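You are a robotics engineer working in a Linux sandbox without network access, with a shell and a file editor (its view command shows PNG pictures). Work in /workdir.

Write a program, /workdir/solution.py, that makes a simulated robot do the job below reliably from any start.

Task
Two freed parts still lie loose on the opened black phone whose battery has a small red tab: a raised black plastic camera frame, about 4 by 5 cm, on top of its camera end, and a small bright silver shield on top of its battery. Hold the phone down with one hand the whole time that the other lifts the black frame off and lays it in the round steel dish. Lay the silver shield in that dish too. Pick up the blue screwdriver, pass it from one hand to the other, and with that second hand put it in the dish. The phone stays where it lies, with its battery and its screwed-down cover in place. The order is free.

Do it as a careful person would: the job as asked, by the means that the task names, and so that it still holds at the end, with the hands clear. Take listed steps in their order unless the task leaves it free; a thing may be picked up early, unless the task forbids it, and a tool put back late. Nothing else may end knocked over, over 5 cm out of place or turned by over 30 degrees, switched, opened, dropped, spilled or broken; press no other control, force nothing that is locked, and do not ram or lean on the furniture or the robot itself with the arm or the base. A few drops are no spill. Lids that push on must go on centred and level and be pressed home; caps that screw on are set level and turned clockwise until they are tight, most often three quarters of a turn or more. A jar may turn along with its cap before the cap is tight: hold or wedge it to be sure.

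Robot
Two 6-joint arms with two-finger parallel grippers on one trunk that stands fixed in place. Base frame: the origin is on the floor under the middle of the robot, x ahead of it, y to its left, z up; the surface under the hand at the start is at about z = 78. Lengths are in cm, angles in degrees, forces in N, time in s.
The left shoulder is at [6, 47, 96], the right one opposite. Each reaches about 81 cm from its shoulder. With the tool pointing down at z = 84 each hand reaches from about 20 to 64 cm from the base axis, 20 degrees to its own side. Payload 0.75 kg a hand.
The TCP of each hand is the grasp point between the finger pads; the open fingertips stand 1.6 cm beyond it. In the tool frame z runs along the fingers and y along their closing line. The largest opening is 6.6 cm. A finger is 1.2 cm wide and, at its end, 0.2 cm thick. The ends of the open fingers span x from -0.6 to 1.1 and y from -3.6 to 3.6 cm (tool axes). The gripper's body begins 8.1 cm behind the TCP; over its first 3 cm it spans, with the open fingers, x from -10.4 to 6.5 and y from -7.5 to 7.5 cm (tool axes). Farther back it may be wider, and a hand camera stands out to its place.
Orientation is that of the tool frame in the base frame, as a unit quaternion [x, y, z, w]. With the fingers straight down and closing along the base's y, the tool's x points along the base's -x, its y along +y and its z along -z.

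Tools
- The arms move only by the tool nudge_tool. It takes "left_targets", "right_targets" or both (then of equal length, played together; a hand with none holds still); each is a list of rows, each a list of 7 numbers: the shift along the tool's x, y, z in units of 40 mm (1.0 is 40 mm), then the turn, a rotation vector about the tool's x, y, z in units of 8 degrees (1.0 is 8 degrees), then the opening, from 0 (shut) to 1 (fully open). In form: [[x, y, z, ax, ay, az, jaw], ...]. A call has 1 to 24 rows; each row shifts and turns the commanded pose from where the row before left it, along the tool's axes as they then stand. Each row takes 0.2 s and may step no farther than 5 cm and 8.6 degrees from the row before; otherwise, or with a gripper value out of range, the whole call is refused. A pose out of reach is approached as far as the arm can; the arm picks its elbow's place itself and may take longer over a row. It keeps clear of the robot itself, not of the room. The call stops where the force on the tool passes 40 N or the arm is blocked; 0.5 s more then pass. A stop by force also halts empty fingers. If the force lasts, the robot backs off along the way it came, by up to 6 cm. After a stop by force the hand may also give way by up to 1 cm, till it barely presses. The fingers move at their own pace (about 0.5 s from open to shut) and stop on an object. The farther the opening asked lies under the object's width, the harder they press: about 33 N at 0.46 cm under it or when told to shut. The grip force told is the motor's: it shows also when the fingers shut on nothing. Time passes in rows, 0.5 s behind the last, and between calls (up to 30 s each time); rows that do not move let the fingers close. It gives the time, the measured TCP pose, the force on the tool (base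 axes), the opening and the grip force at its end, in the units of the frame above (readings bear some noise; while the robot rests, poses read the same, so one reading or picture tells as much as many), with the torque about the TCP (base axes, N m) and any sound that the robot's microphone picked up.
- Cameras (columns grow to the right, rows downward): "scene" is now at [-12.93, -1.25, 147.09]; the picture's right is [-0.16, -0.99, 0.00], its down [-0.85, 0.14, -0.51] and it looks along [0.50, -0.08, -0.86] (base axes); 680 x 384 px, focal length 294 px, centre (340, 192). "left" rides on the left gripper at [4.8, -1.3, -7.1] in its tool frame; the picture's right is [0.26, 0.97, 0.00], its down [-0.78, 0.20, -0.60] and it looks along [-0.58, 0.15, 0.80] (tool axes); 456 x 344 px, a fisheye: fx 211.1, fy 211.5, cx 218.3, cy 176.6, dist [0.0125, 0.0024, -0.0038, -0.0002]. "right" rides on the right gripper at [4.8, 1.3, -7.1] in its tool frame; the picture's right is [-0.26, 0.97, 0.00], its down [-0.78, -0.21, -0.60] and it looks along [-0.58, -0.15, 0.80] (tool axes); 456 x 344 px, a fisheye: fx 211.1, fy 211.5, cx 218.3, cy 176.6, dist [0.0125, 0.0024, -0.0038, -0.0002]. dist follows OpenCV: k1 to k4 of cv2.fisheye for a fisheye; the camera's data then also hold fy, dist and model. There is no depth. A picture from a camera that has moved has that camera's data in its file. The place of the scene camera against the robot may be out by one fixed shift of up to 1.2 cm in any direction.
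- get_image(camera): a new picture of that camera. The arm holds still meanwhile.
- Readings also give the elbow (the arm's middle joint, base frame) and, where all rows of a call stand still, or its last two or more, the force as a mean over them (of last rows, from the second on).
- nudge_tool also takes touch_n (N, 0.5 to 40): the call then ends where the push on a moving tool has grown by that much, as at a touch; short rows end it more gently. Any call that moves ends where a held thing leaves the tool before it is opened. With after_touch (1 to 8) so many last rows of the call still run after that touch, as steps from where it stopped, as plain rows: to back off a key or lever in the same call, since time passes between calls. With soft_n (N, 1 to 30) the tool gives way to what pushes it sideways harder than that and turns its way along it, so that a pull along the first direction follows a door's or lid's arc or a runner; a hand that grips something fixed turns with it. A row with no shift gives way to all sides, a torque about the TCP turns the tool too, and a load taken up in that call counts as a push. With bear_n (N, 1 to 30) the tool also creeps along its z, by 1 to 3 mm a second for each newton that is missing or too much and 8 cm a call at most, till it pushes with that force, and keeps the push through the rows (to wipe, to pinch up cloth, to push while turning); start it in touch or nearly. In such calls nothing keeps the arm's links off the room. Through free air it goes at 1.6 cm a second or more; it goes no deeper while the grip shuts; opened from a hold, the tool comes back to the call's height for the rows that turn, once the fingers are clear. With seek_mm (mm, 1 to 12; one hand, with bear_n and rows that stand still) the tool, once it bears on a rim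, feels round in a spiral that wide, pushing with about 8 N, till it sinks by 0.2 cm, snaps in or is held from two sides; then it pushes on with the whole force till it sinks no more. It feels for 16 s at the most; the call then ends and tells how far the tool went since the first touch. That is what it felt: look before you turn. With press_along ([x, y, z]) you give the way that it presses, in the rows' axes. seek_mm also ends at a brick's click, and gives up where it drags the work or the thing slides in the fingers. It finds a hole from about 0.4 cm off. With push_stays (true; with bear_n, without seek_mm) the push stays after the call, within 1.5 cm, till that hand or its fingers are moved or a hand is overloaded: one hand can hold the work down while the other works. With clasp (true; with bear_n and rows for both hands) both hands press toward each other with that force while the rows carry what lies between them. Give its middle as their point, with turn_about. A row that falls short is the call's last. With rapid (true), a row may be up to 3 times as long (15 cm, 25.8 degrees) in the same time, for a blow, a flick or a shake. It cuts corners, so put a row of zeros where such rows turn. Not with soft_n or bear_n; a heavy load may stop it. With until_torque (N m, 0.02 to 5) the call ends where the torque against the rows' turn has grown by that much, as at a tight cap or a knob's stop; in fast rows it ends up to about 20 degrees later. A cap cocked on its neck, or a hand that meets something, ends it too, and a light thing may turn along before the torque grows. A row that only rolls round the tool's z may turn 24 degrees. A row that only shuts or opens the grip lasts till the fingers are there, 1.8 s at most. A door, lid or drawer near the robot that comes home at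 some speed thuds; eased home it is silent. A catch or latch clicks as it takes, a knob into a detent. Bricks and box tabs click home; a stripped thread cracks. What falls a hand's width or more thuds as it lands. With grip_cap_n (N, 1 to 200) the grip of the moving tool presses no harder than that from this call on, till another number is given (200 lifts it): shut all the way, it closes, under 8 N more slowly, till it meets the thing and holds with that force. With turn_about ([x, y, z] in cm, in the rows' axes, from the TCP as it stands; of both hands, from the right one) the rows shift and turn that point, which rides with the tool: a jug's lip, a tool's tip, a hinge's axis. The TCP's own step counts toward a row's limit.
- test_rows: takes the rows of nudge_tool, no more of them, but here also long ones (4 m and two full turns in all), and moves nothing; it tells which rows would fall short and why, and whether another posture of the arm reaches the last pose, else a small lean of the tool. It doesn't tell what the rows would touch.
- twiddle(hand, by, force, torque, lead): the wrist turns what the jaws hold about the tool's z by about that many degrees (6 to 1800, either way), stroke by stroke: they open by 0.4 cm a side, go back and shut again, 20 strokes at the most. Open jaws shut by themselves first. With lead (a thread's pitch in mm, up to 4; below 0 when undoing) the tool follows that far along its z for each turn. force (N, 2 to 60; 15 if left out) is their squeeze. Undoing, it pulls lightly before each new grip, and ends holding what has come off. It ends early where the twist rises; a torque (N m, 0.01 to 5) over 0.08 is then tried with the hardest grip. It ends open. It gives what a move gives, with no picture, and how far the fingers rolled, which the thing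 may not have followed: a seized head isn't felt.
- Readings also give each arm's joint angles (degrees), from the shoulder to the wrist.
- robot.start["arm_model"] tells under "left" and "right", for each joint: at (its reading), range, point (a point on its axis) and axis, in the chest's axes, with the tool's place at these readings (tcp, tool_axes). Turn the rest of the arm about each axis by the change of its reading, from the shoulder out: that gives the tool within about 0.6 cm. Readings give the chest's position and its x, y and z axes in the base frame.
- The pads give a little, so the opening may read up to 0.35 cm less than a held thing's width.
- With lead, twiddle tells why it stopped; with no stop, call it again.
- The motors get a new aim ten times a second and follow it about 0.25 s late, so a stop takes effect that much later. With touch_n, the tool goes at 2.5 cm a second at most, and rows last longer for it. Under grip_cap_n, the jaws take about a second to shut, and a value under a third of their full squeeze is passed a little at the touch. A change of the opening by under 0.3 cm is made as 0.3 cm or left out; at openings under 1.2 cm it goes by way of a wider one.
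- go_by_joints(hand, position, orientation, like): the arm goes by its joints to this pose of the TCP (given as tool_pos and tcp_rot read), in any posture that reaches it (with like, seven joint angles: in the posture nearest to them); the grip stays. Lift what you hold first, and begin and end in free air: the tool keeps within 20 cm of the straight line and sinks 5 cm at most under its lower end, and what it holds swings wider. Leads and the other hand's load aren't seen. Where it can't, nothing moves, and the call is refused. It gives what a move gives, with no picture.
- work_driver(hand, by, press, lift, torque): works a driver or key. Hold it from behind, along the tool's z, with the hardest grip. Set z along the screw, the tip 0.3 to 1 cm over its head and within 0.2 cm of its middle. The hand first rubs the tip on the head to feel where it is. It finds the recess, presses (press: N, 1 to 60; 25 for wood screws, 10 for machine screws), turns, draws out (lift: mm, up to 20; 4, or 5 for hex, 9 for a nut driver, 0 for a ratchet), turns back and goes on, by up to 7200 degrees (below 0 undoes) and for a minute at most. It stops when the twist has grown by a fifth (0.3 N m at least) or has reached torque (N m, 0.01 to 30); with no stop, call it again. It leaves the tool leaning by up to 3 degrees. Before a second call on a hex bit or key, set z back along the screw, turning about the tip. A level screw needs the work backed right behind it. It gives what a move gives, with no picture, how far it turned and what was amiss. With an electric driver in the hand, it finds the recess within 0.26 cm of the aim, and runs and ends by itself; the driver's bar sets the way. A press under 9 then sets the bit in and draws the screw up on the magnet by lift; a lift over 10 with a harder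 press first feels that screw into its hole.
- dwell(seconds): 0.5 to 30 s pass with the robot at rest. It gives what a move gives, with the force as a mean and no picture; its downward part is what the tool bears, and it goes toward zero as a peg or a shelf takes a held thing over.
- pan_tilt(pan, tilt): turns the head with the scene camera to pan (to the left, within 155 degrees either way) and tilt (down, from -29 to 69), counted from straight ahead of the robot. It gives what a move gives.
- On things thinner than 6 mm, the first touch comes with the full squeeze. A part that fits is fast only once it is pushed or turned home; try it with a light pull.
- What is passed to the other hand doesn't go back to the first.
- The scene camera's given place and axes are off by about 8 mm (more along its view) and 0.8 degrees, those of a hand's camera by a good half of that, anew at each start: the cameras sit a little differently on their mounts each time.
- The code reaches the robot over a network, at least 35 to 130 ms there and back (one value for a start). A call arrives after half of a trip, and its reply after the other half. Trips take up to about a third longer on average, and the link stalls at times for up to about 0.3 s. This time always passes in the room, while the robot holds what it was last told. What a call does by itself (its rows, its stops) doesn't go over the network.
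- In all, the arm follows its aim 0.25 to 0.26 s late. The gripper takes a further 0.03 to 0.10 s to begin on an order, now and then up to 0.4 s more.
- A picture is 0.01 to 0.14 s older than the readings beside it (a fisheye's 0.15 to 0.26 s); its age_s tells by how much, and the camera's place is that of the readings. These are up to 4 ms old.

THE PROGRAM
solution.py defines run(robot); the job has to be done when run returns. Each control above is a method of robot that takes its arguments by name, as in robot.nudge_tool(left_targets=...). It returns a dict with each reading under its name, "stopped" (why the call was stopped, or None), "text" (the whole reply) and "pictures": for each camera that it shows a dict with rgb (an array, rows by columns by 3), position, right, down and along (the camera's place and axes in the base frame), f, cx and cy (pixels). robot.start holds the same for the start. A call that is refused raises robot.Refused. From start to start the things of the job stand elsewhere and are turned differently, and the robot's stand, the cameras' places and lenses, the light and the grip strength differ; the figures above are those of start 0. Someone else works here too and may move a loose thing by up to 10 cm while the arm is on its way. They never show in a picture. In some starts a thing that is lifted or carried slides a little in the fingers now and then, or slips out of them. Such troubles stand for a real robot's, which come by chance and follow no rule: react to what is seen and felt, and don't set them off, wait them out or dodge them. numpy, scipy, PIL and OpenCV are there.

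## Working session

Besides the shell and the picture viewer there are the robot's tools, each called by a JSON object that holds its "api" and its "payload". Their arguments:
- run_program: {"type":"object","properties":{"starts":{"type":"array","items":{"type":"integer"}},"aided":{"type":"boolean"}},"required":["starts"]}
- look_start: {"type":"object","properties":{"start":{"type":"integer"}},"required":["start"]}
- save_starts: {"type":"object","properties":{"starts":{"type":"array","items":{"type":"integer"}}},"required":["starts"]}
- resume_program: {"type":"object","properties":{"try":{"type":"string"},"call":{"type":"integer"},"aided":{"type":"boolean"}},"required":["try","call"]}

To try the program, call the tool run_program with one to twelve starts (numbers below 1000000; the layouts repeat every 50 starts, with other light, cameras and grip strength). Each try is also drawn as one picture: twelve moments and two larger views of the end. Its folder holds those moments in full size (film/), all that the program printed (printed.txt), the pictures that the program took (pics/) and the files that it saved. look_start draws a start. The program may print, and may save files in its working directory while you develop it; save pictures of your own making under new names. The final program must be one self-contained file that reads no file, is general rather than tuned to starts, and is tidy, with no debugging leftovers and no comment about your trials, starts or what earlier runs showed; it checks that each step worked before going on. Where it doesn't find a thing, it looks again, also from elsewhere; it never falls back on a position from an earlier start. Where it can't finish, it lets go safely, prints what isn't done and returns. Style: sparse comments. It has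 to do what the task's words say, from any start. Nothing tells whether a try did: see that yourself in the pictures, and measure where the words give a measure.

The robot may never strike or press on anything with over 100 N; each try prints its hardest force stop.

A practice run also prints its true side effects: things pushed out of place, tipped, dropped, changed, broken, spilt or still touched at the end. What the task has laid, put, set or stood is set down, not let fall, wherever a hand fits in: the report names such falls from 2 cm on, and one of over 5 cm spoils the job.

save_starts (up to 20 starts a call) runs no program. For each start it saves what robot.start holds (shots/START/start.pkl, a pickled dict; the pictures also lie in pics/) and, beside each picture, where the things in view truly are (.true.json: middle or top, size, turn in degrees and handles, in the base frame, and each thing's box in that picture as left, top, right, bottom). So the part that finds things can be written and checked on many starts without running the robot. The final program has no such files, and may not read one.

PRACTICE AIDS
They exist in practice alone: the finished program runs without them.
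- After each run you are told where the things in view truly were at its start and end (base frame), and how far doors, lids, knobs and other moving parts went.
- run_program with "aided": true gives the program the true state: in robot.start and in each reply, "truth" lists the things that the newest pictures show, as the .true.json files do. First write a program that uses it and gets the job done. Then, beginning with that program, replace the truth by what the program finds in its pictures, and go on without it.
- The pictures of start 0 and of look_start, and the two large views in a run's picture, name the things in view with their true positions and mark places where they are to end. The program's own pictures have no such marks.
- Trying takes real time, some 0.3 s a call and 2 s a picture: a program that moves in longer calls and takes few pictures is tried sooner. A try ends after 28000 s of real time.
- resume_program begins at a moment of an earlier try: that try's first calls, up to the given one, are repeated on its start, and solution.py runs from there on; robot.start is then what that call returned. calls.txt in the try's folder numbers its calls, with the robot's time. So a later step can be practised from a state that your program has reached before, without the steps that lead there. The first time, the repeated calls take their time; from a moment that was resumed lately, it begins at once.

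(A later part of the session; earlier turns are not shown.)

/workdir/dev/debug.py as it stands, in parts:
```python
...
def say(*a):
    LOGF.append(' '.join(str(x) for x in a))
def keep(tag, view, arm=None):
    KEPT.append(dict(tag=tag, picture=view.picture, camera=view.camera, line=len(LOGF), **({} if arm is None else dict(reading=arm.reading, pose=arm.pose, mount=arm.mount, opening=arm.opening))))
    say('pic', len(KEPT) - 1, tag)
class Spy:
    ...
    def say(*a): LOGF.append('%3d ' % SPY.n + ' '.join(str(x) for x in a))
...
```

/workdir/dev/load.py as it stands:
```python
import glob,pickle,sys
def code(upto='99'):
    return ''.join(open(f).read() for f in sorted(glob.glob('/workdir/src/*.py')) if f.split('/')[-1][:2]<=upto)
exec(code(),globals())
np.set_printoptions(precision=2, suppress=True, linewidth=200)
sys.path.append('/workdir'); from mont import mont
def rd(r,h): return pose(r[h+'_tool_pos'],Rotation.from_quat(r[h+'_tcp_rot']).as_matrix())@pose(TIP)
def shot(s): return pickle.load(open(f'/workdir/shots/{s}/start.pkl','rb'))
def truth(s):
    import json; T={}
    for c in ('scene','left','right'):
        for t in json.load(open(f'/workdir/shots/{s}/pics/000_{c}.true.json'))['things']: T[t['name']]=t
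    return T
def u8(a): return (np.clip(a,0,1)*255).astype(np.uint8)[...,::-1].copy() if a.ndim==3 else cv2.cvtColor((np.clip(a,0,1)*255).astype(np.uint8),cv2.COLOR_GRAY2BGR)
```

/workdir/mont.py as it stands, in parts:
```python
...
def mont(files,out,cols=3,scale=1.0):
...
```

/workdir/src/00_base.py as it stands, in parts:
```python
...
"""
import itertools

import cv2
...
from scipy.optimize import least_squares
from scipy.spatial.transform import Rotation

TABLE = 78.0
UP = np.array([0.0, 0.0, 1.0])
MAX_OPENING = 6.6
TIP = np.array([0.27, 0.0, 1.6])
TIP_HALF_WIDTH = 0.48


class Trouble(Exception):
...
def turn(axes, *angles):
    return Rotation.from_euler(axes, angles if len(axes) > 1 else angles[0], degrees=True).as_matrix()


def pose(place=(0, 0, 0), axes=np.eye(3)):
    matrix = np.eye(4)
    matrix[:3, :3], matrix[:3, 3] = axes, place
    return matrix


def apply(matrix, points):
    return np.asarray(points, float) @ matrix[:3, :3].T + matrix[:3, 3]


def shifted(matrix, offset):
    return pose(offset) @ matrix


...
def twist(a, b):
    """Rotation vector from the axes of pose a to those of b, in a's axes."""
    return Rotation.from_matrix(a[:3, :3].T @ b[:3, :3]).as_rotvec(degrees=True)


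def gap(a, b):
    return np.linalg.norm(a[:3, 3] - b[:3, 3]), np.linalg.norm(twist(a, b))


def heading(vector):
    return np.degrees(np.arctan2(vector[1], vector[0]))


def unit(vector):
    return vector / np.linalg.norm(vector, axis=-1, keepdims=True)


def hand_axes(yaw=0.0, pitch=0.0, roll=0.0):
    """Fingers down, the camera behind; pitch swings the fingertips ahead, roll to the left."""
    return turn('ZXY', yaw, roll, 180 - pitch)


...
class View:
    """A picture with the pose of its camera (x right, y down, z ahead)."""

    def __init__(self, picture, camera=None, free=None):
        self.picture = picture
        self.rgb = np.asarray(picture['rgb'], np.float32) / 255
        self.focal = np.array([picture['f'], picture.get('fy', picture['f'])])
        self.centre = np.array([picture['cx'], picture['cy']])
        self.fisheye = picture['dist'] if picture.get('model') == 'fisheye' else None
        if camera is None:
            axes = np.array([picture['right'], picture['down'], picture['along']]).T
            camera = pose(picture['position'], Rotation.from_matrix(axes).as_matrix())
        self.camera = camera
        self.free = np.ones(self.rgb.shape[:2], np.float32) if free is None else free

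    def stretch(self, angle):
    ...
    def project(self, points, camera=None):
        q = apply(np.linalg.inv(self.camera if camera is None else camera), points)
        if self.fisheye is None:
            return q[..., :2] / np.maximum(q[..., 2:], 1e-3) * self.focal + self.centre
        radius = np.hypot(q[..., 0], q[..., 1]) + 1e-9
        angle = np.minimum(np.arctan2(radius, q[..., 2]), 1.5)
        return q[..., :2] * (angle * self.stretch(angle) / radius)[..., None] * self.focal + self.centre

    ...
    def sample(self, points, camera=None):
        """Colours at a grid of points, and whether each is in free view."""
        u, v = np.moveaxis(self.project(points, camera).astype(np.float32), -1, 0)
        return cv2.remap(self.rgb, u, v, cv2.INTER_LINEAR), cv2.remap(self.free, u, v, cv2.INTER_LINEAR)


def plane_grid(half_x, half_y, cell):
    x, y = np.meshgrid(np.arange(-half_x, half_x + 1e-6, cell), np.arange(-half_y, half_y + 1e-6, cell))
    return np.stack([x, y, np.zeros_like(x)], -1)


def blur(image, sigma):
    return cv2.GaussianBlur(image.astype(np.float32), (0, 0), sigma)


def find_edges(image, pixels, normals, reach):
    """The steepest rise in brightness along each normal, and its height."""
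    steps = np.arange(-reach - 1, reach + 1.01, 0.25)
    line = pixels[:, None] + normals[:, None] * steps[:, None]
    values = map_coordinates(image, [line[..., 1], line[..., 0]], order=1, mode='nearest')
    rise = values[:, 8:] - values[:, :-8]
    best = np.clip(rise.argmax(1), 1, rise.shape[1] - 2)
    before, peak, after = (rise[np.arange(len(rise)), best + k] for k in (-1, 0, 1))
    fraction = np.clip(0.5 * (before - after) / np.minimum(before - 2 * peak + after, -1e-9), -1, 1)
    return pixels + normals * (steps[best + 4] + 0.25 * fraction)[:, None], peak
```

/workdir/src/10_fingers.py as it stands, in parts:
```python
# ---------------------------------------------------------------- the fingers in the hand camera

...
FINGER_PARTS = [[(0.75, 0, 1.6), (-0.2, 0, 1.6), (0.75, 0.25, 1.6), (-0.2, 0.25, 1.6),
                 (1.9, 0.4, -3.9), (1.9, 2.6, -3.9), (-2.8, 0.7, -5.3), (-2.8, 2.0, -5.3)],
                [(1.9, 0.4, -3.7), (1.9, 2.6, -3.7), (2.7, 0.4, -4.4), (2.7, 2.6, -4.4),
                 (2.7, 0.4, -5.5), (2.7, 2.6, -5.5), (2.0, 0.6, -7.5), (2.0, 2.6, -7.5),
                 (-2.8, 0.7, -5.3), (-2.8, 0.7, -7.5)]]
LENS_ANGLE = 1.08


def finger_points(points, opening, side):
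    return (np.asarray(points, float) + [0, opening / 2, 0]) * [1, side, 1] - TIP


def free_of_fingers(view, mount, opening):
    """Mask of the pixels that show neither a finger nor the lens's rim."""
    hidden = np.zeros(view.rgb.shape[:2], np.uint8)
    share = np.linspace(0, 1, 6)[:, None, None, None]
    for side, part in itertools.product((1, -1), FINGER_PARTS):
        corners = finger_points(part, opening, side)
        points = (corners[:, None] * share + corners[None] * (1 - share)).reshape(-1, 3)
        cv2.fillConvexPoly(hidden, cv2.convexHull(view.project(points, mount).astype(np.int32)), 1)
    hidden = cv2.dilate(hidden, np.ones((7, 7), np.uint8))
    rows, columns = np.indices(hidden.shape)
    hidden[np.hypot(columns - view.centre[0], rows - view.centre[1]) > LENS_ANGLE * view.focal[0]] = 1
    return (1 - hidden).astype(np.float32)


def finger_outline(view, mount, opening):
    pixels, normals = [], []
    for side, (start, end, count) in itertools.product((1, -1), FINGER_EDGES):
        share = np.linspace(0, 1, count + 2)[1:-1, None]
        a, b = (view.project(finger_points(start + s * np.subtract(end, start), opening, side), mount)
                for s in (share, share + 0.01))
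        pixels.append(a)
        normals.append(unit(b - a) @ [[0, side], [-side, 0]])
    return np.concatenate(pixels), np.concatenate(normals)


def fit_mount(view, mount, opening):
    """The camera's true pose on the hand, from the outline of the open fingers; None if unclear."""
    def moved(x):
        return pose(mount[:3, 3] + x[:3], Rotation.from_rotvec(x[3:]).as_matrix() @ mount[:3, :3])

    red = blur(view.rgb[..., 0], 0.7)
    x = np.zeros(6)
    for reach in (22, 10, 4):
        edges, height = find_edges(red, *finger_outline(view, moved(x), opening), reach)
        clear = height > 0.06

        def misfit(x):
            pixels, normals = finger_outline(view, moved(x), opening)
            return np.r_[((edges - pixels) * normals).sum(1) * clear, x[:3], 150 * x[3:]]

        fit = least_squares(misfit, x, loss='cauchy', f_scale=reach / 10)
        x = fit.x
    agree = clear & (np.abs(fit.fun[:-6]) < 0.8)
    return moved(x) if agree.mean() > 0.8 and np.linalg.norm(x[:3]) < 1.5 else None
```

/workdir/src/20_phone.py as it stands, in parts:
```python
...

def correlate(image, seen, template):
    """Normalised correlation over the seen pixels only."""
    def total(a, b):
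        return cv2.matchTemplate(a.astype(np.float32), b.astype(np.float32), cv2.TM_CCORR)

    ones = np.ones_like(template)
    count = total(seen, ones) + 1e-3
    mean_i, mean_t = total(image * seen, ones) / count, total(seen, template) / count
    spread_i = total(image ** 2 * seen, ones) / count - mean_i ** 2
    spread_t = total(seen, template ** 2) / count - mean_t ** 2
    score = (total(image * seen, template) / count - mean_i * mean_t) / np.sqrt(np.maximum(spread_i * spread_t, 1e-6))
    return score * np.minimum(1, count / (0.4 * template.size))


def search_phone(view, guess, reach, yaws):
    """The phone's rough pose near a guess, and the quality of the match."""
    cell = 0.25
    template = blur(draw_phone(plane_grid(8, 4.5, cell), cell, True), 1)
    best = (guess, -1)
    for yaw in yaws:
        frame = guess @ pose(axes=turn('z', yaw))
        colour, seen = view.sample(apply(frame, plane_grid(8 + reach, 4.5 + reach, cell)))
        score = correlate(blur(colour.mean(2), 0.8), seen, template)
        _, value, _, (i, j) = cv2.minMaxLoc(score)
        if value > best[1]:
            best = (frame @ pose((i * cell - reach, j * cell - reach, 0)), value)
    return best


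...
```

View /workdir/v/a.png

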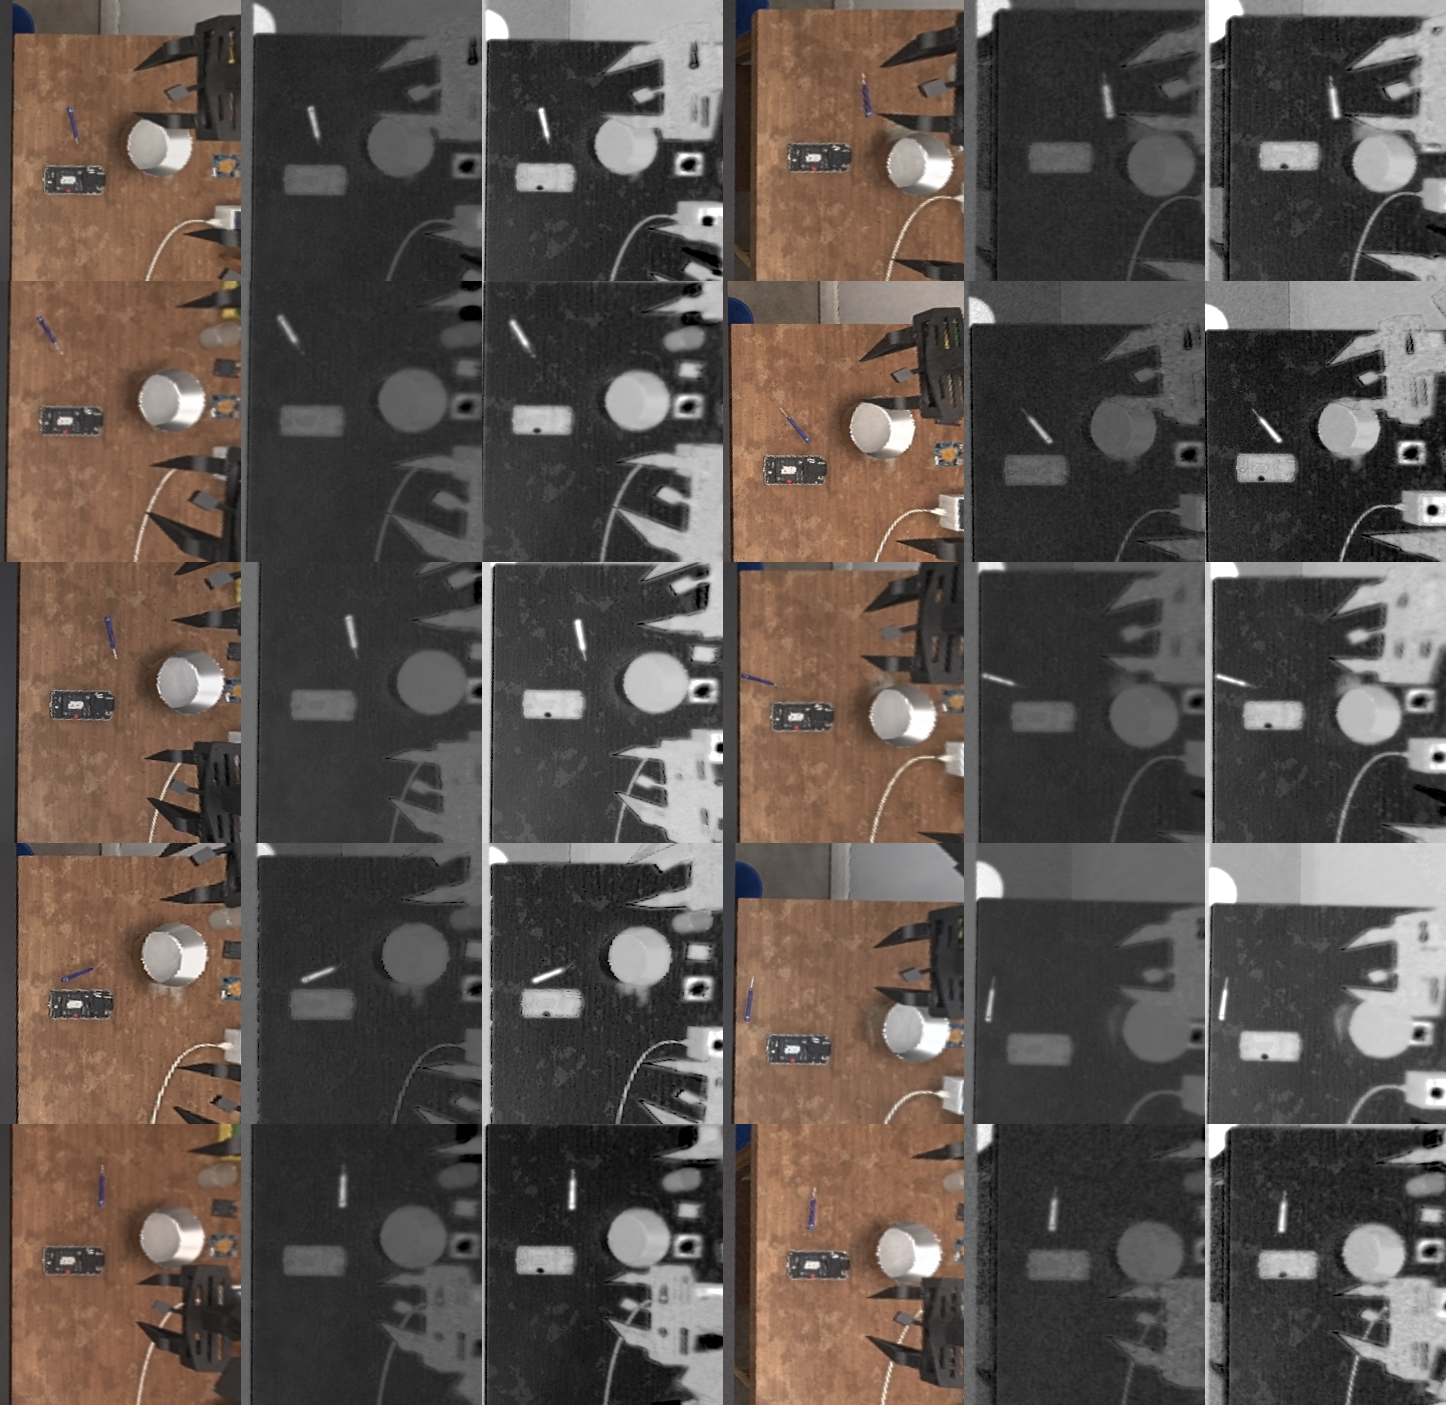

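```bash
cd /workdir && python3 - <<'E'
import re
s=open('src/00_base.py').read()
a=s.index('def find_edges')
s=s[:a]+'''def contrast(rgb, first, second):
    return (rgb[..., first] - rgb[..., second]) / (rgb[..., first] + rgb[..., second] + 0.1)


def correlate(image, seen, template):
    """Normalised correlation over the seen pixels only."""
    def total(a, b):
        return cv2.matchTemplate(a.astype(np.float32), b.astype(np.float32), cv2.TM_CCORR)

    ones = np.ones_like(template)
    count = total(seen, ones) + 1e-3
    mean_i, mean_t = total(image * seen, ones) / count, total(seen, template) / count
    spread_i = total(image ** 2 * seen, ones) / count - mean_i ** 2
    spread_t = total(seen, template ** 2) / count - mean_t ** 2
    score = (total(image * seen, template) / count - mean_i * mean_t) / np.sqrt(np.maximum(spread_i * spread_t, 1e-6))
    return score * np.minimum(1, count / (0.4 * template.size))


'''+s[a:].rstrip()+'''


def fit_outline(image, free, outline, leeway, reaches, least_rise):
    """Fit the parameters of outline(x) to edges. Also gives the share of points that agree."""
    x = np.zeros(len(leeway))
    for reach in reaches:
        edges, rise = find_edges(image, *outline(x), reach)
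        seen = map_coordinates(free, edges[:, ::-1].T, order=0) > 0.5
        clear = seen & (rise > least_rise)

        def misfit(x):
            pixels, normals = outline(x)
            return np.r_[((edges - pixels) * normals).sum(1) * clear, x / leeway]

        fit = least_squares(misfit, x, loss='cauchy', f_scale=max(reach / 10, 0.4), x_scale=leeway)
        x = fit.x
    return x, np.mean(clear & (np.abs(fit.fun[:len(clear)]) < 1.0))


'''
s=s.replace('''def apply(matrix''','''def small_move(x):
    return pose(x[:3], Rotation.from_rotvec(x[3:], degrees=True).as_matrix())


def apply(matrix''',1)
open('src/00_base.py','w').write(s)
s=open('src/20_phone.py').read()
a=s.index('def correlate');b=s.index('def search_phone')
open('src/20_phone.py','w').write(s[:a]+s[b:])
s=open('src/10_fingers.py').read()
a=s.index('def fit_mount')
s=s[:a]+'''def fit_mount(view, mount, opening):
    """The camera's true pose on the hand, from the outline of the open fingers, and the fit's quality."""
    red = blur(view.rgb[..., 0], 0.7)
    fits = []
    for start in itertools.product((0, -0.6, 0.6), repeat=2):
        guess = shifted(mount, (*start, 0))

        def moved(x):
            return pose(guess[:3, 3] + x[:3], small_move(x)[:3, :3] @ guess[:3, :3])

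        x, quality = fit_outline(red, view.free, lambda x: finger_outline(view, moved(x), opening),
                                 np.array([1, 1, 1, 0.4, 0.4, 0.4]), (22, 10, 4), 0.06)
        fits.append((quality * (gap(moved(x), mount)[0] < 1.8), moved(x)))
        if fits[-1][0] > 0.9:
            break
    return max(fits, key=lambda fit: fit[0])[::-1]


'''
open('src/10_fingers.py','w').write(s)
E
cat > src/22_dish.py <<'E'
# ---------------------------------------------------------------- the dish

RIM_RADIUS, RIM_LEVEL = 7.2, TABLE + 4.3
FLOOR_RADIUS, FLOOR_LEVEL = 5.3, TABLE + 0.2


def steel(rgb):
    """1 where the colour is a light grey, 0 on wood and on dark things."""
    return np.clip((contrast(rgb, 2, 0) + 0.2) / 0.14, 0, 1) * np.clip((rgb[..., 2] - 0.15) / 0.15, 0, 1)


def search_dish(view, guess, reach):
    """The middle of the dish's rim near a guess, and the quality of the match."""
    cell = 0.25
    middle = np.array([*guess[:2], RIM_LEVEL])
    template = blur(np.linalg.norm(plane_grid(9, 9, cell), axis=-1) < RIM_RADIUS, 1.5)
    colour, seen = view.sample(middle + plane_grid(9 + reach, 9 + reach, cell))
    _, value, _, (i, j) = cv2.minMaxLoc(correlate(blur(steel(colour), 1), seen, template))
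    return middle + (i * cell - reach, j * cell - reach, 0), value


def align_dish(view, dish):
    """The camera's pose, moved so that the rim fits the picture, and the fit's quality."""
    def moved(x):
        return pose(dish) @ small_move([*x, 0]) @ pose(-dish) @ view.camera

    def outline(x):
        angles = np.linspace(0, 2 * np.pi, 90, endpoint=False)
        a, b = (view.project(dish + RIM_RADIUS * np.stack([np.cos(t), np.sin(t), 0 * t], 1), moved(x))
                for t in (angles, angles + 0.01))
        return a, unit(b - a) @ [[0, -1], [1, 0]]

    image = blur(steel(view.rgb), 1)
    x, quality = fit_outline(image, view.free, outline, np.array([3, 3, 1, 1, 1]), (14, 7, 4), 0.15)
    return moved(x), quality


E
cat > dev/c2.py <<'E'
exec(open('/workdir/dev/load.py').read())
import time
for s in range(40):
    d=shot(s); T=truth(s); v=View(d['pictures']['scene'])
    c,q=search_dish(v,(45,0),30)
    out=[s,(c-T['steel parts dish']['centre'])[:2],round(q,2)]
    for h in ('left','right'):
        v=View(d['pictures'][h]); m0=np.linalg.inv(rd(d,h))@v.camera
        t=time.time(); m,q=fit_mount(v,m0,6.6); out+=[round(q,2),m[:3,3]-m0[:3,3],round(time.time()-t,1)]
    print(*out)
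E
python3 dev/c2.py
```

```text
0 [0.1 0.6] 0.91 0.94 [-0.28 -0.11 -0.1 ] 0.1 0.97 [-0.09  0.7   0.38] 0.1
1 [ 0.75 -0.7 ] 0.89 0.97 [-0.06  0.23  0.36] 0.1 0.92 [0.11 0.13 0.41] 0.1
2 [-0.45  0.05] 0.94 0.92 [ 0.06  0.48 -0.08] 0.1 1.0 [-0.08 -0.17  0.1 ] 0.1
3 [1.85 0.15] 0.85 0.97 [-0.22 -0.29  0.4 ] 0.1 0.95 [-0.15  0.35 -0.41] 0.1
4 [-0.15  1.65] 0.9 0.98 [-0.14 -0.25  0.03] 0.1 0.97 [ 0.42 -0.01 -0.28] 0.1
5 [1.55 1.1 ] 0.93 0.92 [ 0.2   0.39 -0.74] 1.0 1.0 [ 0.26 -0.   -0.78] 0.1
6 [1.5  0.55] 0.91 0.95 [ 0.38 -0.06 -0.56] 0.1 0.98 [-0.38  0.04  0.09] 0.1
7 [-0.5   2.25] 0.9 0.97 [-0.61 -0.22  0.34] 0.1 0.97 [-0.42 -0.26 -0.28] 0.1
8 [3.6  1.55] 0.86 0.94 [-0.35  0.01  0.8 ] 0.1 0.98 [ 0.68  0.21 -0.3 ] 0.1
9 [-1.65  0.65] 0.96 0.94 [ 0.08  0.   -0.25] 0.1 0.98 [ 0.03 -0.31  0.14] 0.1
10 [ 3.2 -0.7] 0.88 0.91 [ 0.22  0.09 -0.43] 0.1 1.0 [-0.29  0.33 -0.4 ] 0.1
11 [-3.    0.45] 0.67 0.94 [-0.39 -0.    0.25] 0.1 0.89 [-0.91 -0.03  0.27] 0.8
12 [2.4 0.8] 0.88 0.91 [-0.04 -0.05 -0.09] 0.1 0.95 [-0.22  0.14 -0.7 ] 0.1
13 [1.8 0.6] 0.9 0.97 [-0.09  0.36  0.53] 0.1 0.89 [-0.33 -0.    0.2 ] 0.6
14 [ 0.9  -0.35] 0.89 0.97 [-0.8   0.51  0.1 ] 0.1 0.94 [-0.37  0.23  0.17] 0.1
15 [1.65 0.3 ] 0.95 0.86 [ 0.1   0.12 -0.28] 0.6 1.0 [-0.26 -0.21  0.1 ] 0.1
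16 [-2.85 -1.5 ] 0.8 0.92 [-0.59 -0.04 -0.  ] 0.7 0.92 [0.04 0.13 0.59] 0.0
17 [ 1.35 -1.3 ] 0.9 0.98 [ 0.04 -0.37 -0.84] 0.1 0.97 [-0.4   0.44 -0.02] 0.1
18 [0.95 0.2 ] 0.83 0.98 [-0.13 -0.58 -0.06] 0.1 0.95 [-0.2   0.13  0.28] 0.1
19 [ 1.8 -0.3] 0.88 0.98 [ 0.28 -0.41  0.12] 0.1 1.0 [-0.36 -0.07 -0.21] 0.1
20 [ 0.4 -0.2] 0.88 1.0 [-0.78  0.03  0.47] 0.1 0.97 [-0.36 -0.06 -0.17] 0.1
21 [1.95 0.3 ] 0.92 0.98 [-0.03 -0.42  0.43] 0.0 1.0 [-0.7   0.14  0.25] 0.1
22 [-0.6  0.1] 0.93 0.98 [ 0.71 -0.12 -0.98] 0.1 1.0 [-0.62  0.02  0.71] 0.1
23 [-1.55  0.2 ] 0.97 0.98 [ 0.28 -0.18 -0.38] 0.1 0.91 [-0.6   0.16 -0.01] 0.1
24 [2.2 1.3] 0.87 0.92 [ 0.31 -0.03  0.26] 0.1 0.91 [-0.55 -0.24 -0.05] 0.1
25 [ 3.45 -0.1 ] 0.89 0.94 [ 0.44 -0.21 -0.79] 0.1 0.98 [-0.35 -0.17  0.57] 0.1
26 [0.6 1.2] 0.95 0.95 [-1.46 -0.24  0.6 ] 0.6 0.98 [ 0.4   0.06 -0.77] 0.1
27 [ 0.35 -0.6 ] 0.97 0.92 [ 0.25  0.04 -0.61] 0.1 0.92 [ 0.06 -0.64 -0.64] 0.1
28 [-0.5  1.9] 0.88 1.0 [ 0.62 -0.15 -0.7 ] 0.1 0.97 [-0.22 -0.23  0.16] 0.1
29 [0.35 2.3 ] 0.8 0.89 [0.14 0.02 0.01] 0.6 1.0 [ 0.34  0.01 -0.25] 0.1
30 [1.15 0.15] 0.83 0.88 [-0.74  0.03  0.29] 0.8 0.94 [ 0.12  0.01 -0.2 ] 0.1
31 [-0.6 -0.6] 0.96 0.95 [ 0.28  0.22 -0.25] 0.1 1.0 [-0.17  0.07 -0.21] 0.1
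32 [-0.35 -1.  ] 0.8 0.86 [ 0.35 -0.17  0.01] 0.7 0.95 [ 0.74  0.75 -1.2 ] 0.1
33 [-0.75  2.2 ] 0.92 0.91 [-0.31 -0.08  0.75] 0.5 0.89 [-0.01 -0.17  0.62] 0.7
34 [1.1 0.7] 0.85 0.89 [-0.04  0.    0.21] 0.5 0.94 [-0.37  0.22  0.19] 0.1
35 [-0.1   0.45] 0.91 0.89 [ 0.32  0.19 -0.48] 0.6 0.97 [-0.84 -0.18  0.48] 0.1
36 [ 0.15 -1.  ] 0.88 0.97 [-0.16 -0.49 -0.62] 0.1 1.0 [-0.2  -0.12 -0.2 ] 0.1
37 [-3.2  -1.55] 0.86 0.97 [ 0.18 -0.21 -0.05] 0.0 0.98 [-0.6   0.23  0.59] 0.1
38 [ 1.2  -1.65] 0.91 0.94 [-0.15  0.27 -0.25] 0.1 0.98 [ 0.52  0.08 -0.6 ] 0.1
39 [ 0.8 -0.7] 0.94 0.88 [ 0.42 -0.53 -0.88] 0.7 1.0 [ 0.56 -0.1  -0.66] 0.1
```

```bash
cd /workdir && cat > dev/c3.py <<'E'
exec(open('/workdir/dev/load.py').read())
K=pickle.load(open('/workdir/runs/007_start3/kept.pkl','rb'))
ims=[]
for i in (0,1,2,3,4,5):
    k=K[i]; v=View(k['picture'],k['camera']); v.free=free_of_fingers(v,k['mount'],k['opening'])
    c,q=search_dish(v,(60,5),12)
    cam,q2=align_dish(v,c)
    print(i,c,round(q,2),round(q2,2),(cam@np.linalg.inv(k['mount']))[:3,3]-k['pose'][:3,3],Rotation.from_matrix(cam[:3,:3]@v.camera[:3,:3].T).as_rotvec(True))
    im=cv2.resize(u8(v.rgb),None,fx=2,fy=2,interpolation=cv2.INTER_CUBIC)
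    t=np.linspace(0,2*np.pi,60); ring=np.stack([np.cos(t),np.sin(t),0*t],1)
    for P,col in ((c+RIM_RADIUS*ring,(0,0,255)),(c+FLOOR_RADIUS*ring+UP*(FLOOR_LEVEL-RIM_LEVEL),(0,255,0))):
        for p in v.project(P,cam): cv2.circle(im,(int(p[0]*2+.5),int(p[1]*2+.5)),1,col,-1)
    if i in(1,3,4,5): ims.append(im)
    if i in(1,5): ims.append(cv2.resize(u8(steel(v.rgb)),None,fx=2,fy=2))
mont(ims,'/workdir/v/a.png',3,.75)
E
rm -f v/a.png; python3 dev/c3.py
```

```text
0 [59.75  6.   82.3 ] 0.91 0.71 [ 0.67 -0.06  0.02] [-1.97  0.84 -0.  ]
1 [60.    5.25 82.3 ] 0.85 0.69 [ 0.32  0.01 -0.41] [-1.07  0.09 -0.  ]
2 [59.75  5.75 82.3 ] 0.87 0.7 [ 0.41  0.22 -0.29] [-1.04  0.46 -0.  ]
3 [60.    5.25 82.3 ] 0.83 0.67 [ 0.33 -0.04 -0.38] [-1.04  0.06  0.  ]
4 [59.75  5.5  82.3 ] 0.91 0.78 [-0.12  0.25 -0.05] [-0.86 -0.07 -0.  ]
5 [60.    5.25 82.3 ] 0.88 0.73 [ 0.08 -0.03  0.07] [-0.76 -0.19 -0.  ]
```

View /workdir/v/a.png

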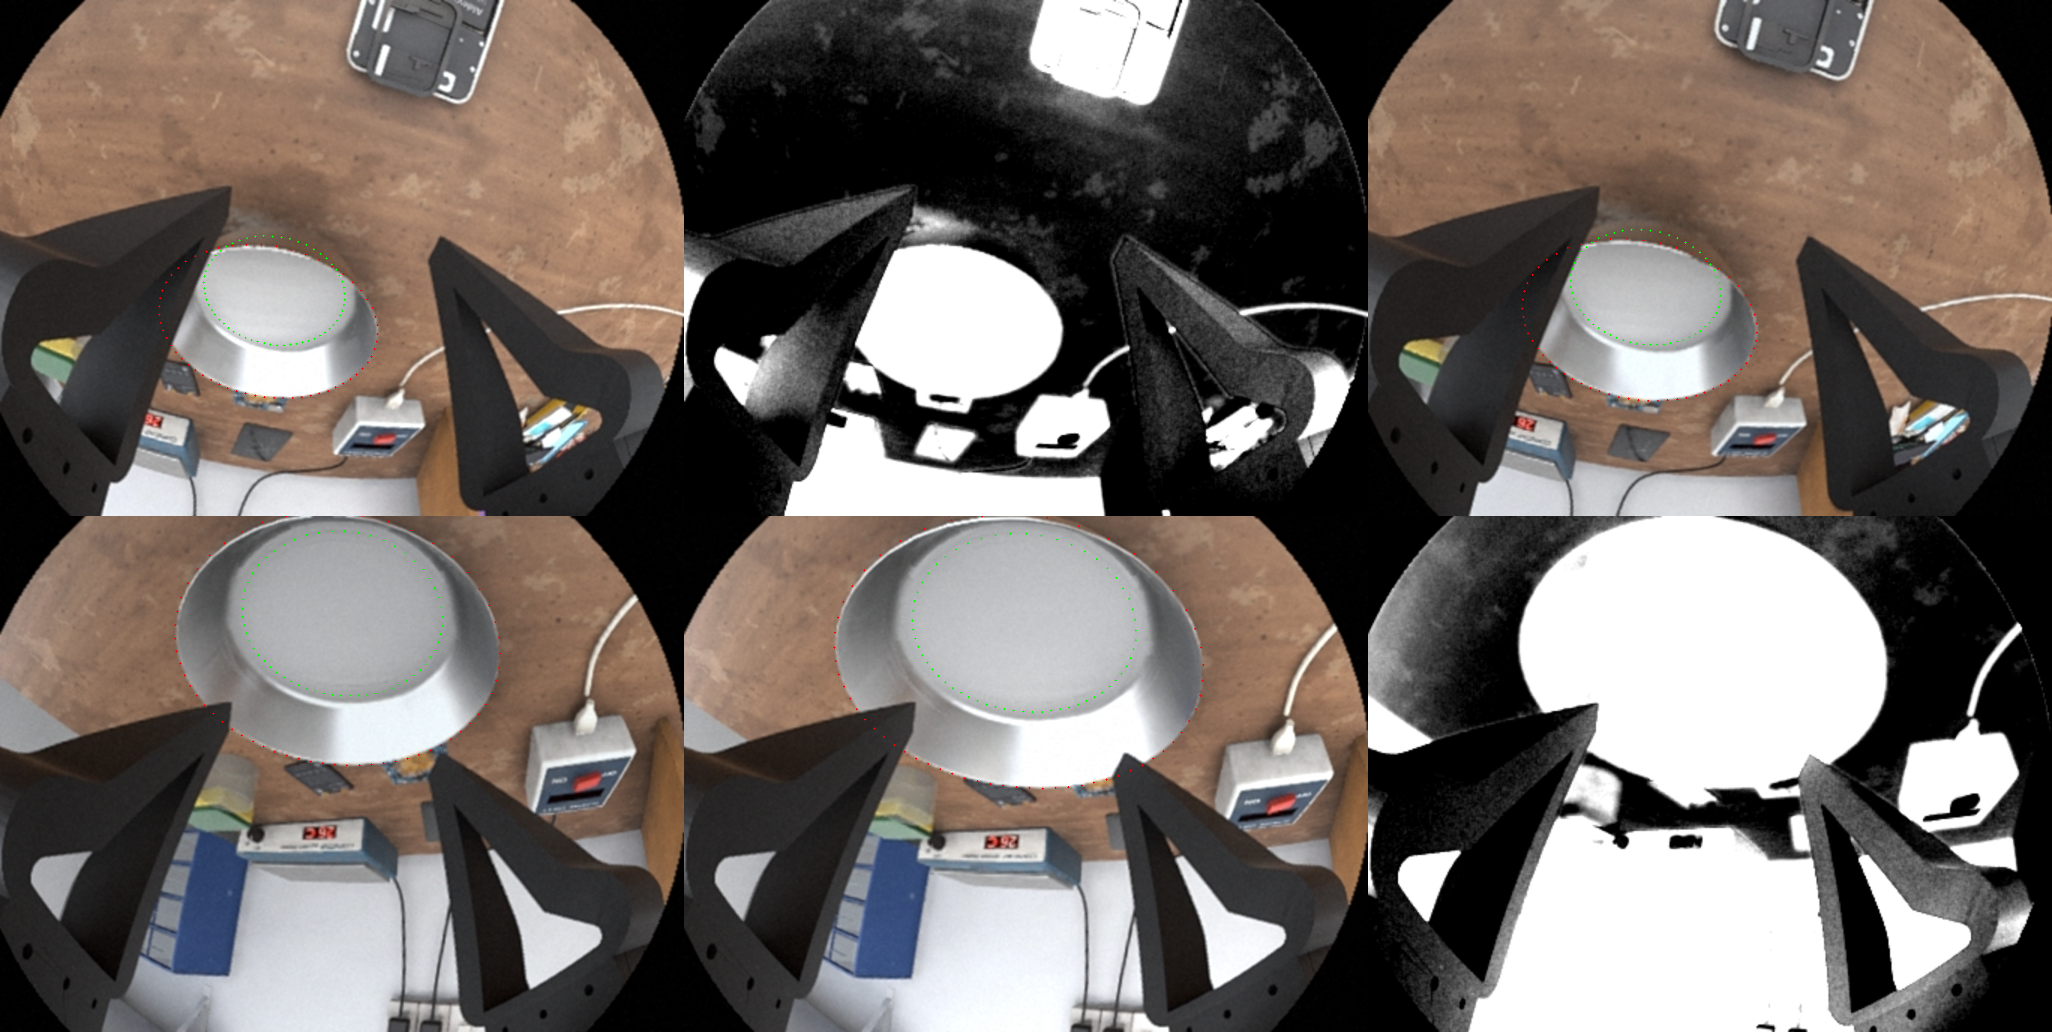

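```bash
cd /workdir && python3 - <<'E'
s=open('src/22_dish.py').read()
s=s.replace('FLOOR_RADIUS, FLOOR_LEVEL = 5.3','FLOOR_RADIUS, FLOOR_LEVEL = 5.7')
s+='''def dish_clearance(points, dish):
    wall = np.array([RIM_RADIUS - FLOOR_RADIUS, RIM_LEVEL - FLOOR_LEVEL])
    section = np.stack([np.linalg.norm(points[:, :2] - dish[:2], axis=1) - FLOOR_RADIUS, points[:, 2] - FLOOR_LEVEL], 1)
    along = np.clip(section @ wall / (wall @ wall), 0, 1)
    return np.linalg.norm(section - along[:, None] * wall, axis=1).min()


'''
open('src/22_dish.py','w').write(s)

s=open('src/10_fingers.py').read()
s=s.replace("# ---------------------------------------------------------------- the fingers in the hand camera","# ---------------------------------------------------------------- the hand")
s=s.replace("LENS_ANGLE = 1.08\n",'''# Rail, bracket, camera and motor, as spans along the tool's x, y and z.
HAND_BOXES = [((-2.4, 2.4), (-7.5, 7.5), (-11.1, -8.1)), ((-10.6, -2.5), (-2.2, 2.2), (-14, -9.5)),
              ((3.3, 6.5), (-2.9, 2.9), (-10, -7)), ((-3, 3), (-3, 3), (-22, -11))]
LENS_ANGLE = 1.08


def filled(corners, count):
    """Points on all lines between the corners of a convex body."""
    corners = np.asarray(corners, float)
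    a, b = np.triu_indices(len(corners), 1)
    share = np.linspace(0, 1, count)[:, None, None]
    return (corners[a] * share + corners[b] * (1 - share)).reshape(-1, 3)


def box(*spans):
    return np.array(list(itertools.product(*spans)), float)
''')
a=s.index('def free_of_fingers');b=s.index('def finger_outline')
s=s[:a]+'''def hand_parts(opening):
    return [*(finger_points(part, opening, side) for side in (1, -1) for part in FINGER_PARTS),
            *(box(*spans) - TIP for spans in HAND_BOXES)]


@functools.cache
def hand_points(opening):
    return np.unique(np.concatenate([filled(part, 14) for part in hand_parts(opening)]).round(1), axis=0)


def hide(view, corners, margin=3):
    """Take a convex body out of the free part of a view."""
    points = filled(corners, 6)
    points = points[apply(np.linalg.inv(view.camera), points)[:, 2] > 0.3]
    if len(points):
        outline = cv2.convexHull(view.project(points).astype(np.int32))
        cv2.fillConvexPoly(view.free, outline, 0)
        cv2.polylines(view.free, [outline], True, 0, 2 * margin + 1)


'''+s[b:]
open('src/10_fingers.py','w').write(s)

s=open('src/00_base.py').read()
s=s.replace('import itertools\n','import functools\nimport itertools\n')
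s=s.replace('from scipy.spatial.transform','from scipy.spatial import KDTree\nfrom scipy.spatial.transform')
s=s.replace('def __init__(self, picture, camera=None, free=None):','def __init__(self, picture, camera=None):')
s=s.replace('''        self.free = np.ones(self.rgb.shape[:2], np.float32) if free is None else free
''','''        rows, columns = np.indices(self.rgb.shape[:2])
        off_centre = np.hypot(columns - self.centre[0], rows - self.centre[1]) / self.focal[0]
        self.free = (off_centre < (np.inf if self.fisheye is None else LENS_ANGLE)).astype(np.float32)
''')
s=s.replace('TIP_HALF_WIDTH = 0.48\n','TIP_HALF_WIDTH = 0.48\nLENS_ANGLE = 1.08\n')
open('src/00_base.py','w').write(s)
s=open('src/10_fingers.py').read().replace('LENS_ANGLE = 1.08\n','')
open('src/10_fingers.py','w').write(s)
E
cat > src/30_arm.py <<'E'
# ---------------------------------------------------------------- the arms

class Arm:
    """One arm. Its readings are off, so it keeps a correction that the hand camera updates."""

    def __init__(self, robot, name):
        self.robot, self.name = robot, name
        self.side = 1 if name == 'left' else -1
        model = robot.start['arm_model'][name]
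        shoulder, elbow, wrist, tcp = np.array([*(model['point'][i] for i in (1, 3, 5)), model['tcp']])
        self.shoulder = shoulder + robot.start['chest position']
        self.upper, self.fore = np.linalg.norm(elbow - shoulder), np.linalg.norm(wrist - elbow)
        self.wrist = -TIP - UP * np.linalg.norm(tcp - wrist)
        self.slip, self.lean, self.spin = np.zeros(3), np.eye(3), np.eye(3)
        # Each joint stays behind its command by a sag and, along its way, by a friction term.
        self.lag = np.array([[0, 0.15], [-0.4, 0.9], [0.12, 0.42], [0, 0.2], [0, 0.3], [0, 0.2]])
        self.doubt = np.tile(np.diag([0.1, 0.1]), (6, 1, 1))
        self.note(robot.start)
        self.command = self.reading
        self.jaw = MAX_OPENING
        self.load = None
        view = View(robot.start['pictures'][name])
        self.given_mount = np.linalg.inv(self.reading) @ view.camera
        self.mount, self.mount_quality = fit_mount(view, self.given_mount, self.opening)

    def note(self, reply):
        axes = Rotation.from_quat(reply[self.name + '_tcp_rot']).as_matrix()
        self.reading = pose(reply[self.name + '_tool_pos'], axes) @ pose(TIP)
        self.opening = reply[self.name + '_grip_width']
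        self.squeeze = reply[self.name + '_grasp_force']  # DEBUG
        self.force = np.array(reply.get(self.name + '_mean force', reply[self.name + '_wrist_force']))  # DEBUG

    @property
    def pose(self):
        return pose(self.reading[:3, 3] + self.slip, self.lean @ self.reading[:3, :3] @ self.spin)

    @property
    def place(self):
        return self.pose[:3, 3]

    def as_read(self, target):
        return pose(target[:3, 3] - self.slip, self.lean.T @ target[:3, :3] @ self.spin.T)

    def correct(self, true_pose):
        self.slip = true_pose[:3, 3] - self.reading[:3, 3]
        self.lean = Rotation.from_rotvec(np.cross(self.reading[:3, 2], true_pose[:3, 2])).as_matrix()
        self.spin = (self.lean @ self.reading[:3, :3]).T @ true_pose[:3, :3]

    def joints(self, hand):
        """Waist, upper arm from upright, elbow, and the wrist's roll, bend and roll."""
        x, y, z = apply(hand, self.wrist) - self.shoulder
        out = np.hypot(x, y)
        span = min(np.hypot(out, z), self.upper + self.fore - 1e-6)
        a, b = self.upper, self.fore
        at_shoulder, at_elbow = np.degrees(np.arccos([(a * a + span * span - b * b) / (2 * a * span),
                                                      (span * span - a * a - b * b) / (2 * a * b)]))
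        waist, lean = heading((x, y)), heading((z, out)) - at_shoulder
        m = turn('ZY', waist, lean + at_elbow - 90).T @ hand[:3, :3] @ turn('y', -90)
        return np.array([waist, lean, at_elbow, heading((-m[2, 0], m[1, 0])),
                         np.degrees(np.arccos(np.clip(m[0, 0], -1, 1))), heading((m[0, 2], m[0, 1]))])

    def hand_at(self, joints):
        waist, lean, elbow = joints[:3]
        forearm = turn('ZY', waist, lean + elbow - 90)
        axes = forearm @ turn('XYX', *joints[3:]) @ turn('y', 90)
        wrist = self.shoulder + self.upper * turn('ZY', waist, lean)[:, 2] + self.fore * forearm[:, 0]
        return pose(wrist - axes @ self.wrist, axes)

    def strain(self, target):
        """0 where the arm holds the pose at ease, 1 and more at its limits."""
        _, lean, elbow, roll, bend, spin = self.joints(self.as_read(target))
        return max(0, (lean - 66) / 12, (56 - elbow) / 32, (elbow - 140) / 20, (abs(roll) - 70) / 60,
                   (35 - bend) / 23, (bend - 105) / 15, (abs(spin) - 145) / 22)

    def ranked(self, options):
        """The poses of the (cost, pose) options that the arm can hold, cheapest and easiest first."""
        rated = [(cost, self.strain(hand), hand) for cost, hand in options]
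        return sorted(((cost + 4 * strain ** 2, hand) for cost, strain, hand in rated if strain < 1),
                      key=lambda option: option[0])

    def drawn_in(self, hand):
        out = apply(hand, self.wrist) - self.shoulder
        return shifted(hand, -unit(out) * max(0, np.linalg.norm(out) - (self.upper + self.fore - 1)))

    def path(self, start, end, step):
        """Straight for the fingertips, while the hand turns as its joints would turn it."""
        first, last = self.joints(start), self.joints(end)
        length, angle = gap(start, end)
        count = int(np.ceil(max(length / step, angle / 6, np.abs(last - first).max() / 6, 1)))
        return [self.drawn_in(pose(start[:3, 3] + (end[:3, 3] - start[:3, 3]) * share,
                                   self.hand_at(first + (last - first) * share)[:3, :3]))
                for share in np.arange(1, count + 1) / count]

    def commands(self, path):
        """Poses to command so that the joints, for all their friction, follow the path."""
        anchor = self.joints(self.reading)
        lead = self.joints(self.command) - anchor
        way = np.zeros(6)
        result = []
        for point in path:
            joints = self.joints(point)
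            moving = np.abs(joints - anchor) > 0.06
            way[moving] = np.sign(joints - anchor)[moving]
            lead[moving] = (self.lag[:, 0] + way * self.lag[:, 1])[moving]
            anchor[moving] = joints[moving]
            result.append(self.hand_at(joints + lead))
        return result, way

    def learn_lag(self, before, way):
        after = self.joints(self.reading)
        lag = np.clip(self.joints(self.command) - after, -3, 3)
        for j in np.flatnonzero((after - before) * way > 0.15):
            row = np.array([1, way[j]])
            self.doubt[j] += np.diag([0.01, 0.002])
            gain = self.doubt[j] @ row / (row @ self.doubt[j] @ row + 0.008)
            self.lag[j] += gain * (lag[j] - row @ self.lag[j])
            self.doubt[j] -= np.outer(gain, row @ self.doubt[j])

    def play(self, commands, rest=0, **options):
        """Run the commanded poses. Returns False if the arm did not get through them."""
        poses = [self.command]
        for goal in commands:
            start = poses[-1]
            length, angle = gap(start, goal)
            count = int(np.ceil(max(length / 4.4, angle / 8.2, 1)))
            poses += [pose(start[:3, 3] + (goal[:3, 3] - start[:3, 3]) * k / count,
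                           start[:3, :3] @ Rotation.from_rotvec(twist(start, goal) * k / count, True).as_matrix())
                      for k in range(1, count + 1)]
        poses += poses[-1:] * rest
        for first in range(0, len(poses) - 1, 24):
            part = poses[first:first + 25]
            tools = [p @ pose(-TIP) for p in part]
            rows = [[*(np.linalg.inv(a) @ b)[:3, 3] / 4, *twist(a, b) / 8, self.jaw / MAX_OPENING]
                    for a, b in zip(tools, tools[1:])]
            reply = self.robot.nudge_tool(**{self.name + '_targets': np.round(rows, 5).tolist()}, **options)
            self.note(reply)
            self.command = part[-1]
            if reply['stopped'] or 'as far as the arm can' in reply['text']:
                say('STOPPED', self.name, reply['stopped'])  # DEBUG
                self.command = self.hand_at(self.joints(self.reading) + self.lag[:, 0])
                self.doubt[:, 0, 0] += 0.5
                return False
        return True

    def move(self, *targets, step=2.5, free=True):
        """Through the targets, to the last one. In free air it learns the joints' lag."""
        path = [self.reading]
        for target in targets:
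            path += self.path(path[-1], self.drawn_in(self.as_read(target)), step)
        before = self.joints(self.reading)
        commands, way = self.commands(path[1:])
        done = self.play(commands, rest=2)
        if done and free:
            self.learn_lag(before, way)
        say('move', self.name, 'to', targets[-1][:3, 3], 'off', self.place - targets[-1][:3, 3], round(gap(self.pose, targets[-1])[1], 1), 'F', self.force, 'w', self.opening, 'strain', round(self.strain(targets[-1]), 2))  # DEBUG
        return done

    def settle(self, target, within=0.15):
        for _ in range(3):
            length, angle = gap(self.pose, target)
            if length < within and angle < 6 * within:
                return
            self.move(target, step=1.0)

    def set_jaw(self, opening, rest=2, **options):
        self.jaw = float(np.clip(opening, 0, MAX_OPENING))
        self.play([], 1 + rest, **options)
        say('jaw', self.name, opening, self.opening, self.squeeze)  # DEBUG

    def look(self):
        self.note(self.robot.dwell(seconds=0.5))
        view = View(self.robot.get_image(camera=self.name)['pictures'][self.name], self.pose @ self.mount)
        for part in hand_parts(self.opening)[:4]:
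            hide(view, apply(self.pose, part))
        if self.load is not None:
            hide(view, apply(self.pose, self.load), 6)
        keep(self.name, view, self)  # DEBUG
        return view


E
cat > dev/c4.py <<'E'
exec(open('/workdir/dev/load.py').read())
import types,time
d=shot(0); robot=types.SimpleNamespace(start=d)
L,R=Arm(robot,'left'),Arm(robot,'right')
print(len(hand_points(5.2)), L.upper,L.fore,L.wrist,L.shoulder)
print(d['arm_model']['left']['range'])
for r in (54,56,57,58,58.5,59,59.5,60):
    for z in (96,100,104):
        h=pose(L.shoulder*[1,1,0]+[np.sqrt(r*r-(z-96)**2),0,z-21.6],hand_axes()); print(r,z,L.joints(h)[1:3],round(L.strain(h),2),end=' | ')
    print()
E
python3 dev/c4.py
```

```text
2980 30.585272599733354 29.99498791465001 [ -0.27  -0.   -21.57] [ 6.   46.99 96.  ]
[[-175.0, 175.0], [-104.0, 70.0], [0.0, 0.0], [2.0, 178.0], [-175.0, 175.0], [-105.0, 126.0], [-175.0, 175.0]]
54 96 [63.92 52.77] 0.1 | 54 100 [59.69 52.78] 0.1 | 54 104 [55.43 52.8 ] 0.1 | 
56 96 [68.51 43.49] 0.39 | 56 100 [64.42 43.5 ] 0.39 | 56 104 [60.32 43.52] 0.39 | 
57 96 [71.19 38.06] 0.56 | 57 100 [67.18 38.07] 0.56 | 57 104 [63.14 38.1 ] 0.56 | 
58 96 [74.31 31.75] 0.76 | 58 100 [70.37 31.77] 0.76 | 58 104 [66.4  31.79] 0.76 | 
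58.5 96 [76.12 28.09] 0.87 | 58.5 100 [72.21 28.11] 0.87 | 58.5 104 [68.28 28.14] 0.87 | 
59 96 [78.21 23.88] 1.02 | 59 100 [74.33 23.9 ] 1.0 | 59 104 [70.42 23.94] 1.0 | 
59.5 96 [80.74 18.76] 1.23 | 59.5 100 [76.89 18.79] 1.16 | 59.5 104 [73.01 18.84] 1.16 | 
60 96 [84.28 11.6 ] 1.52 | 60 100 [80.45 11.65] 1.39 | 60 104 [76.6  11.72] 1.38 | 
```

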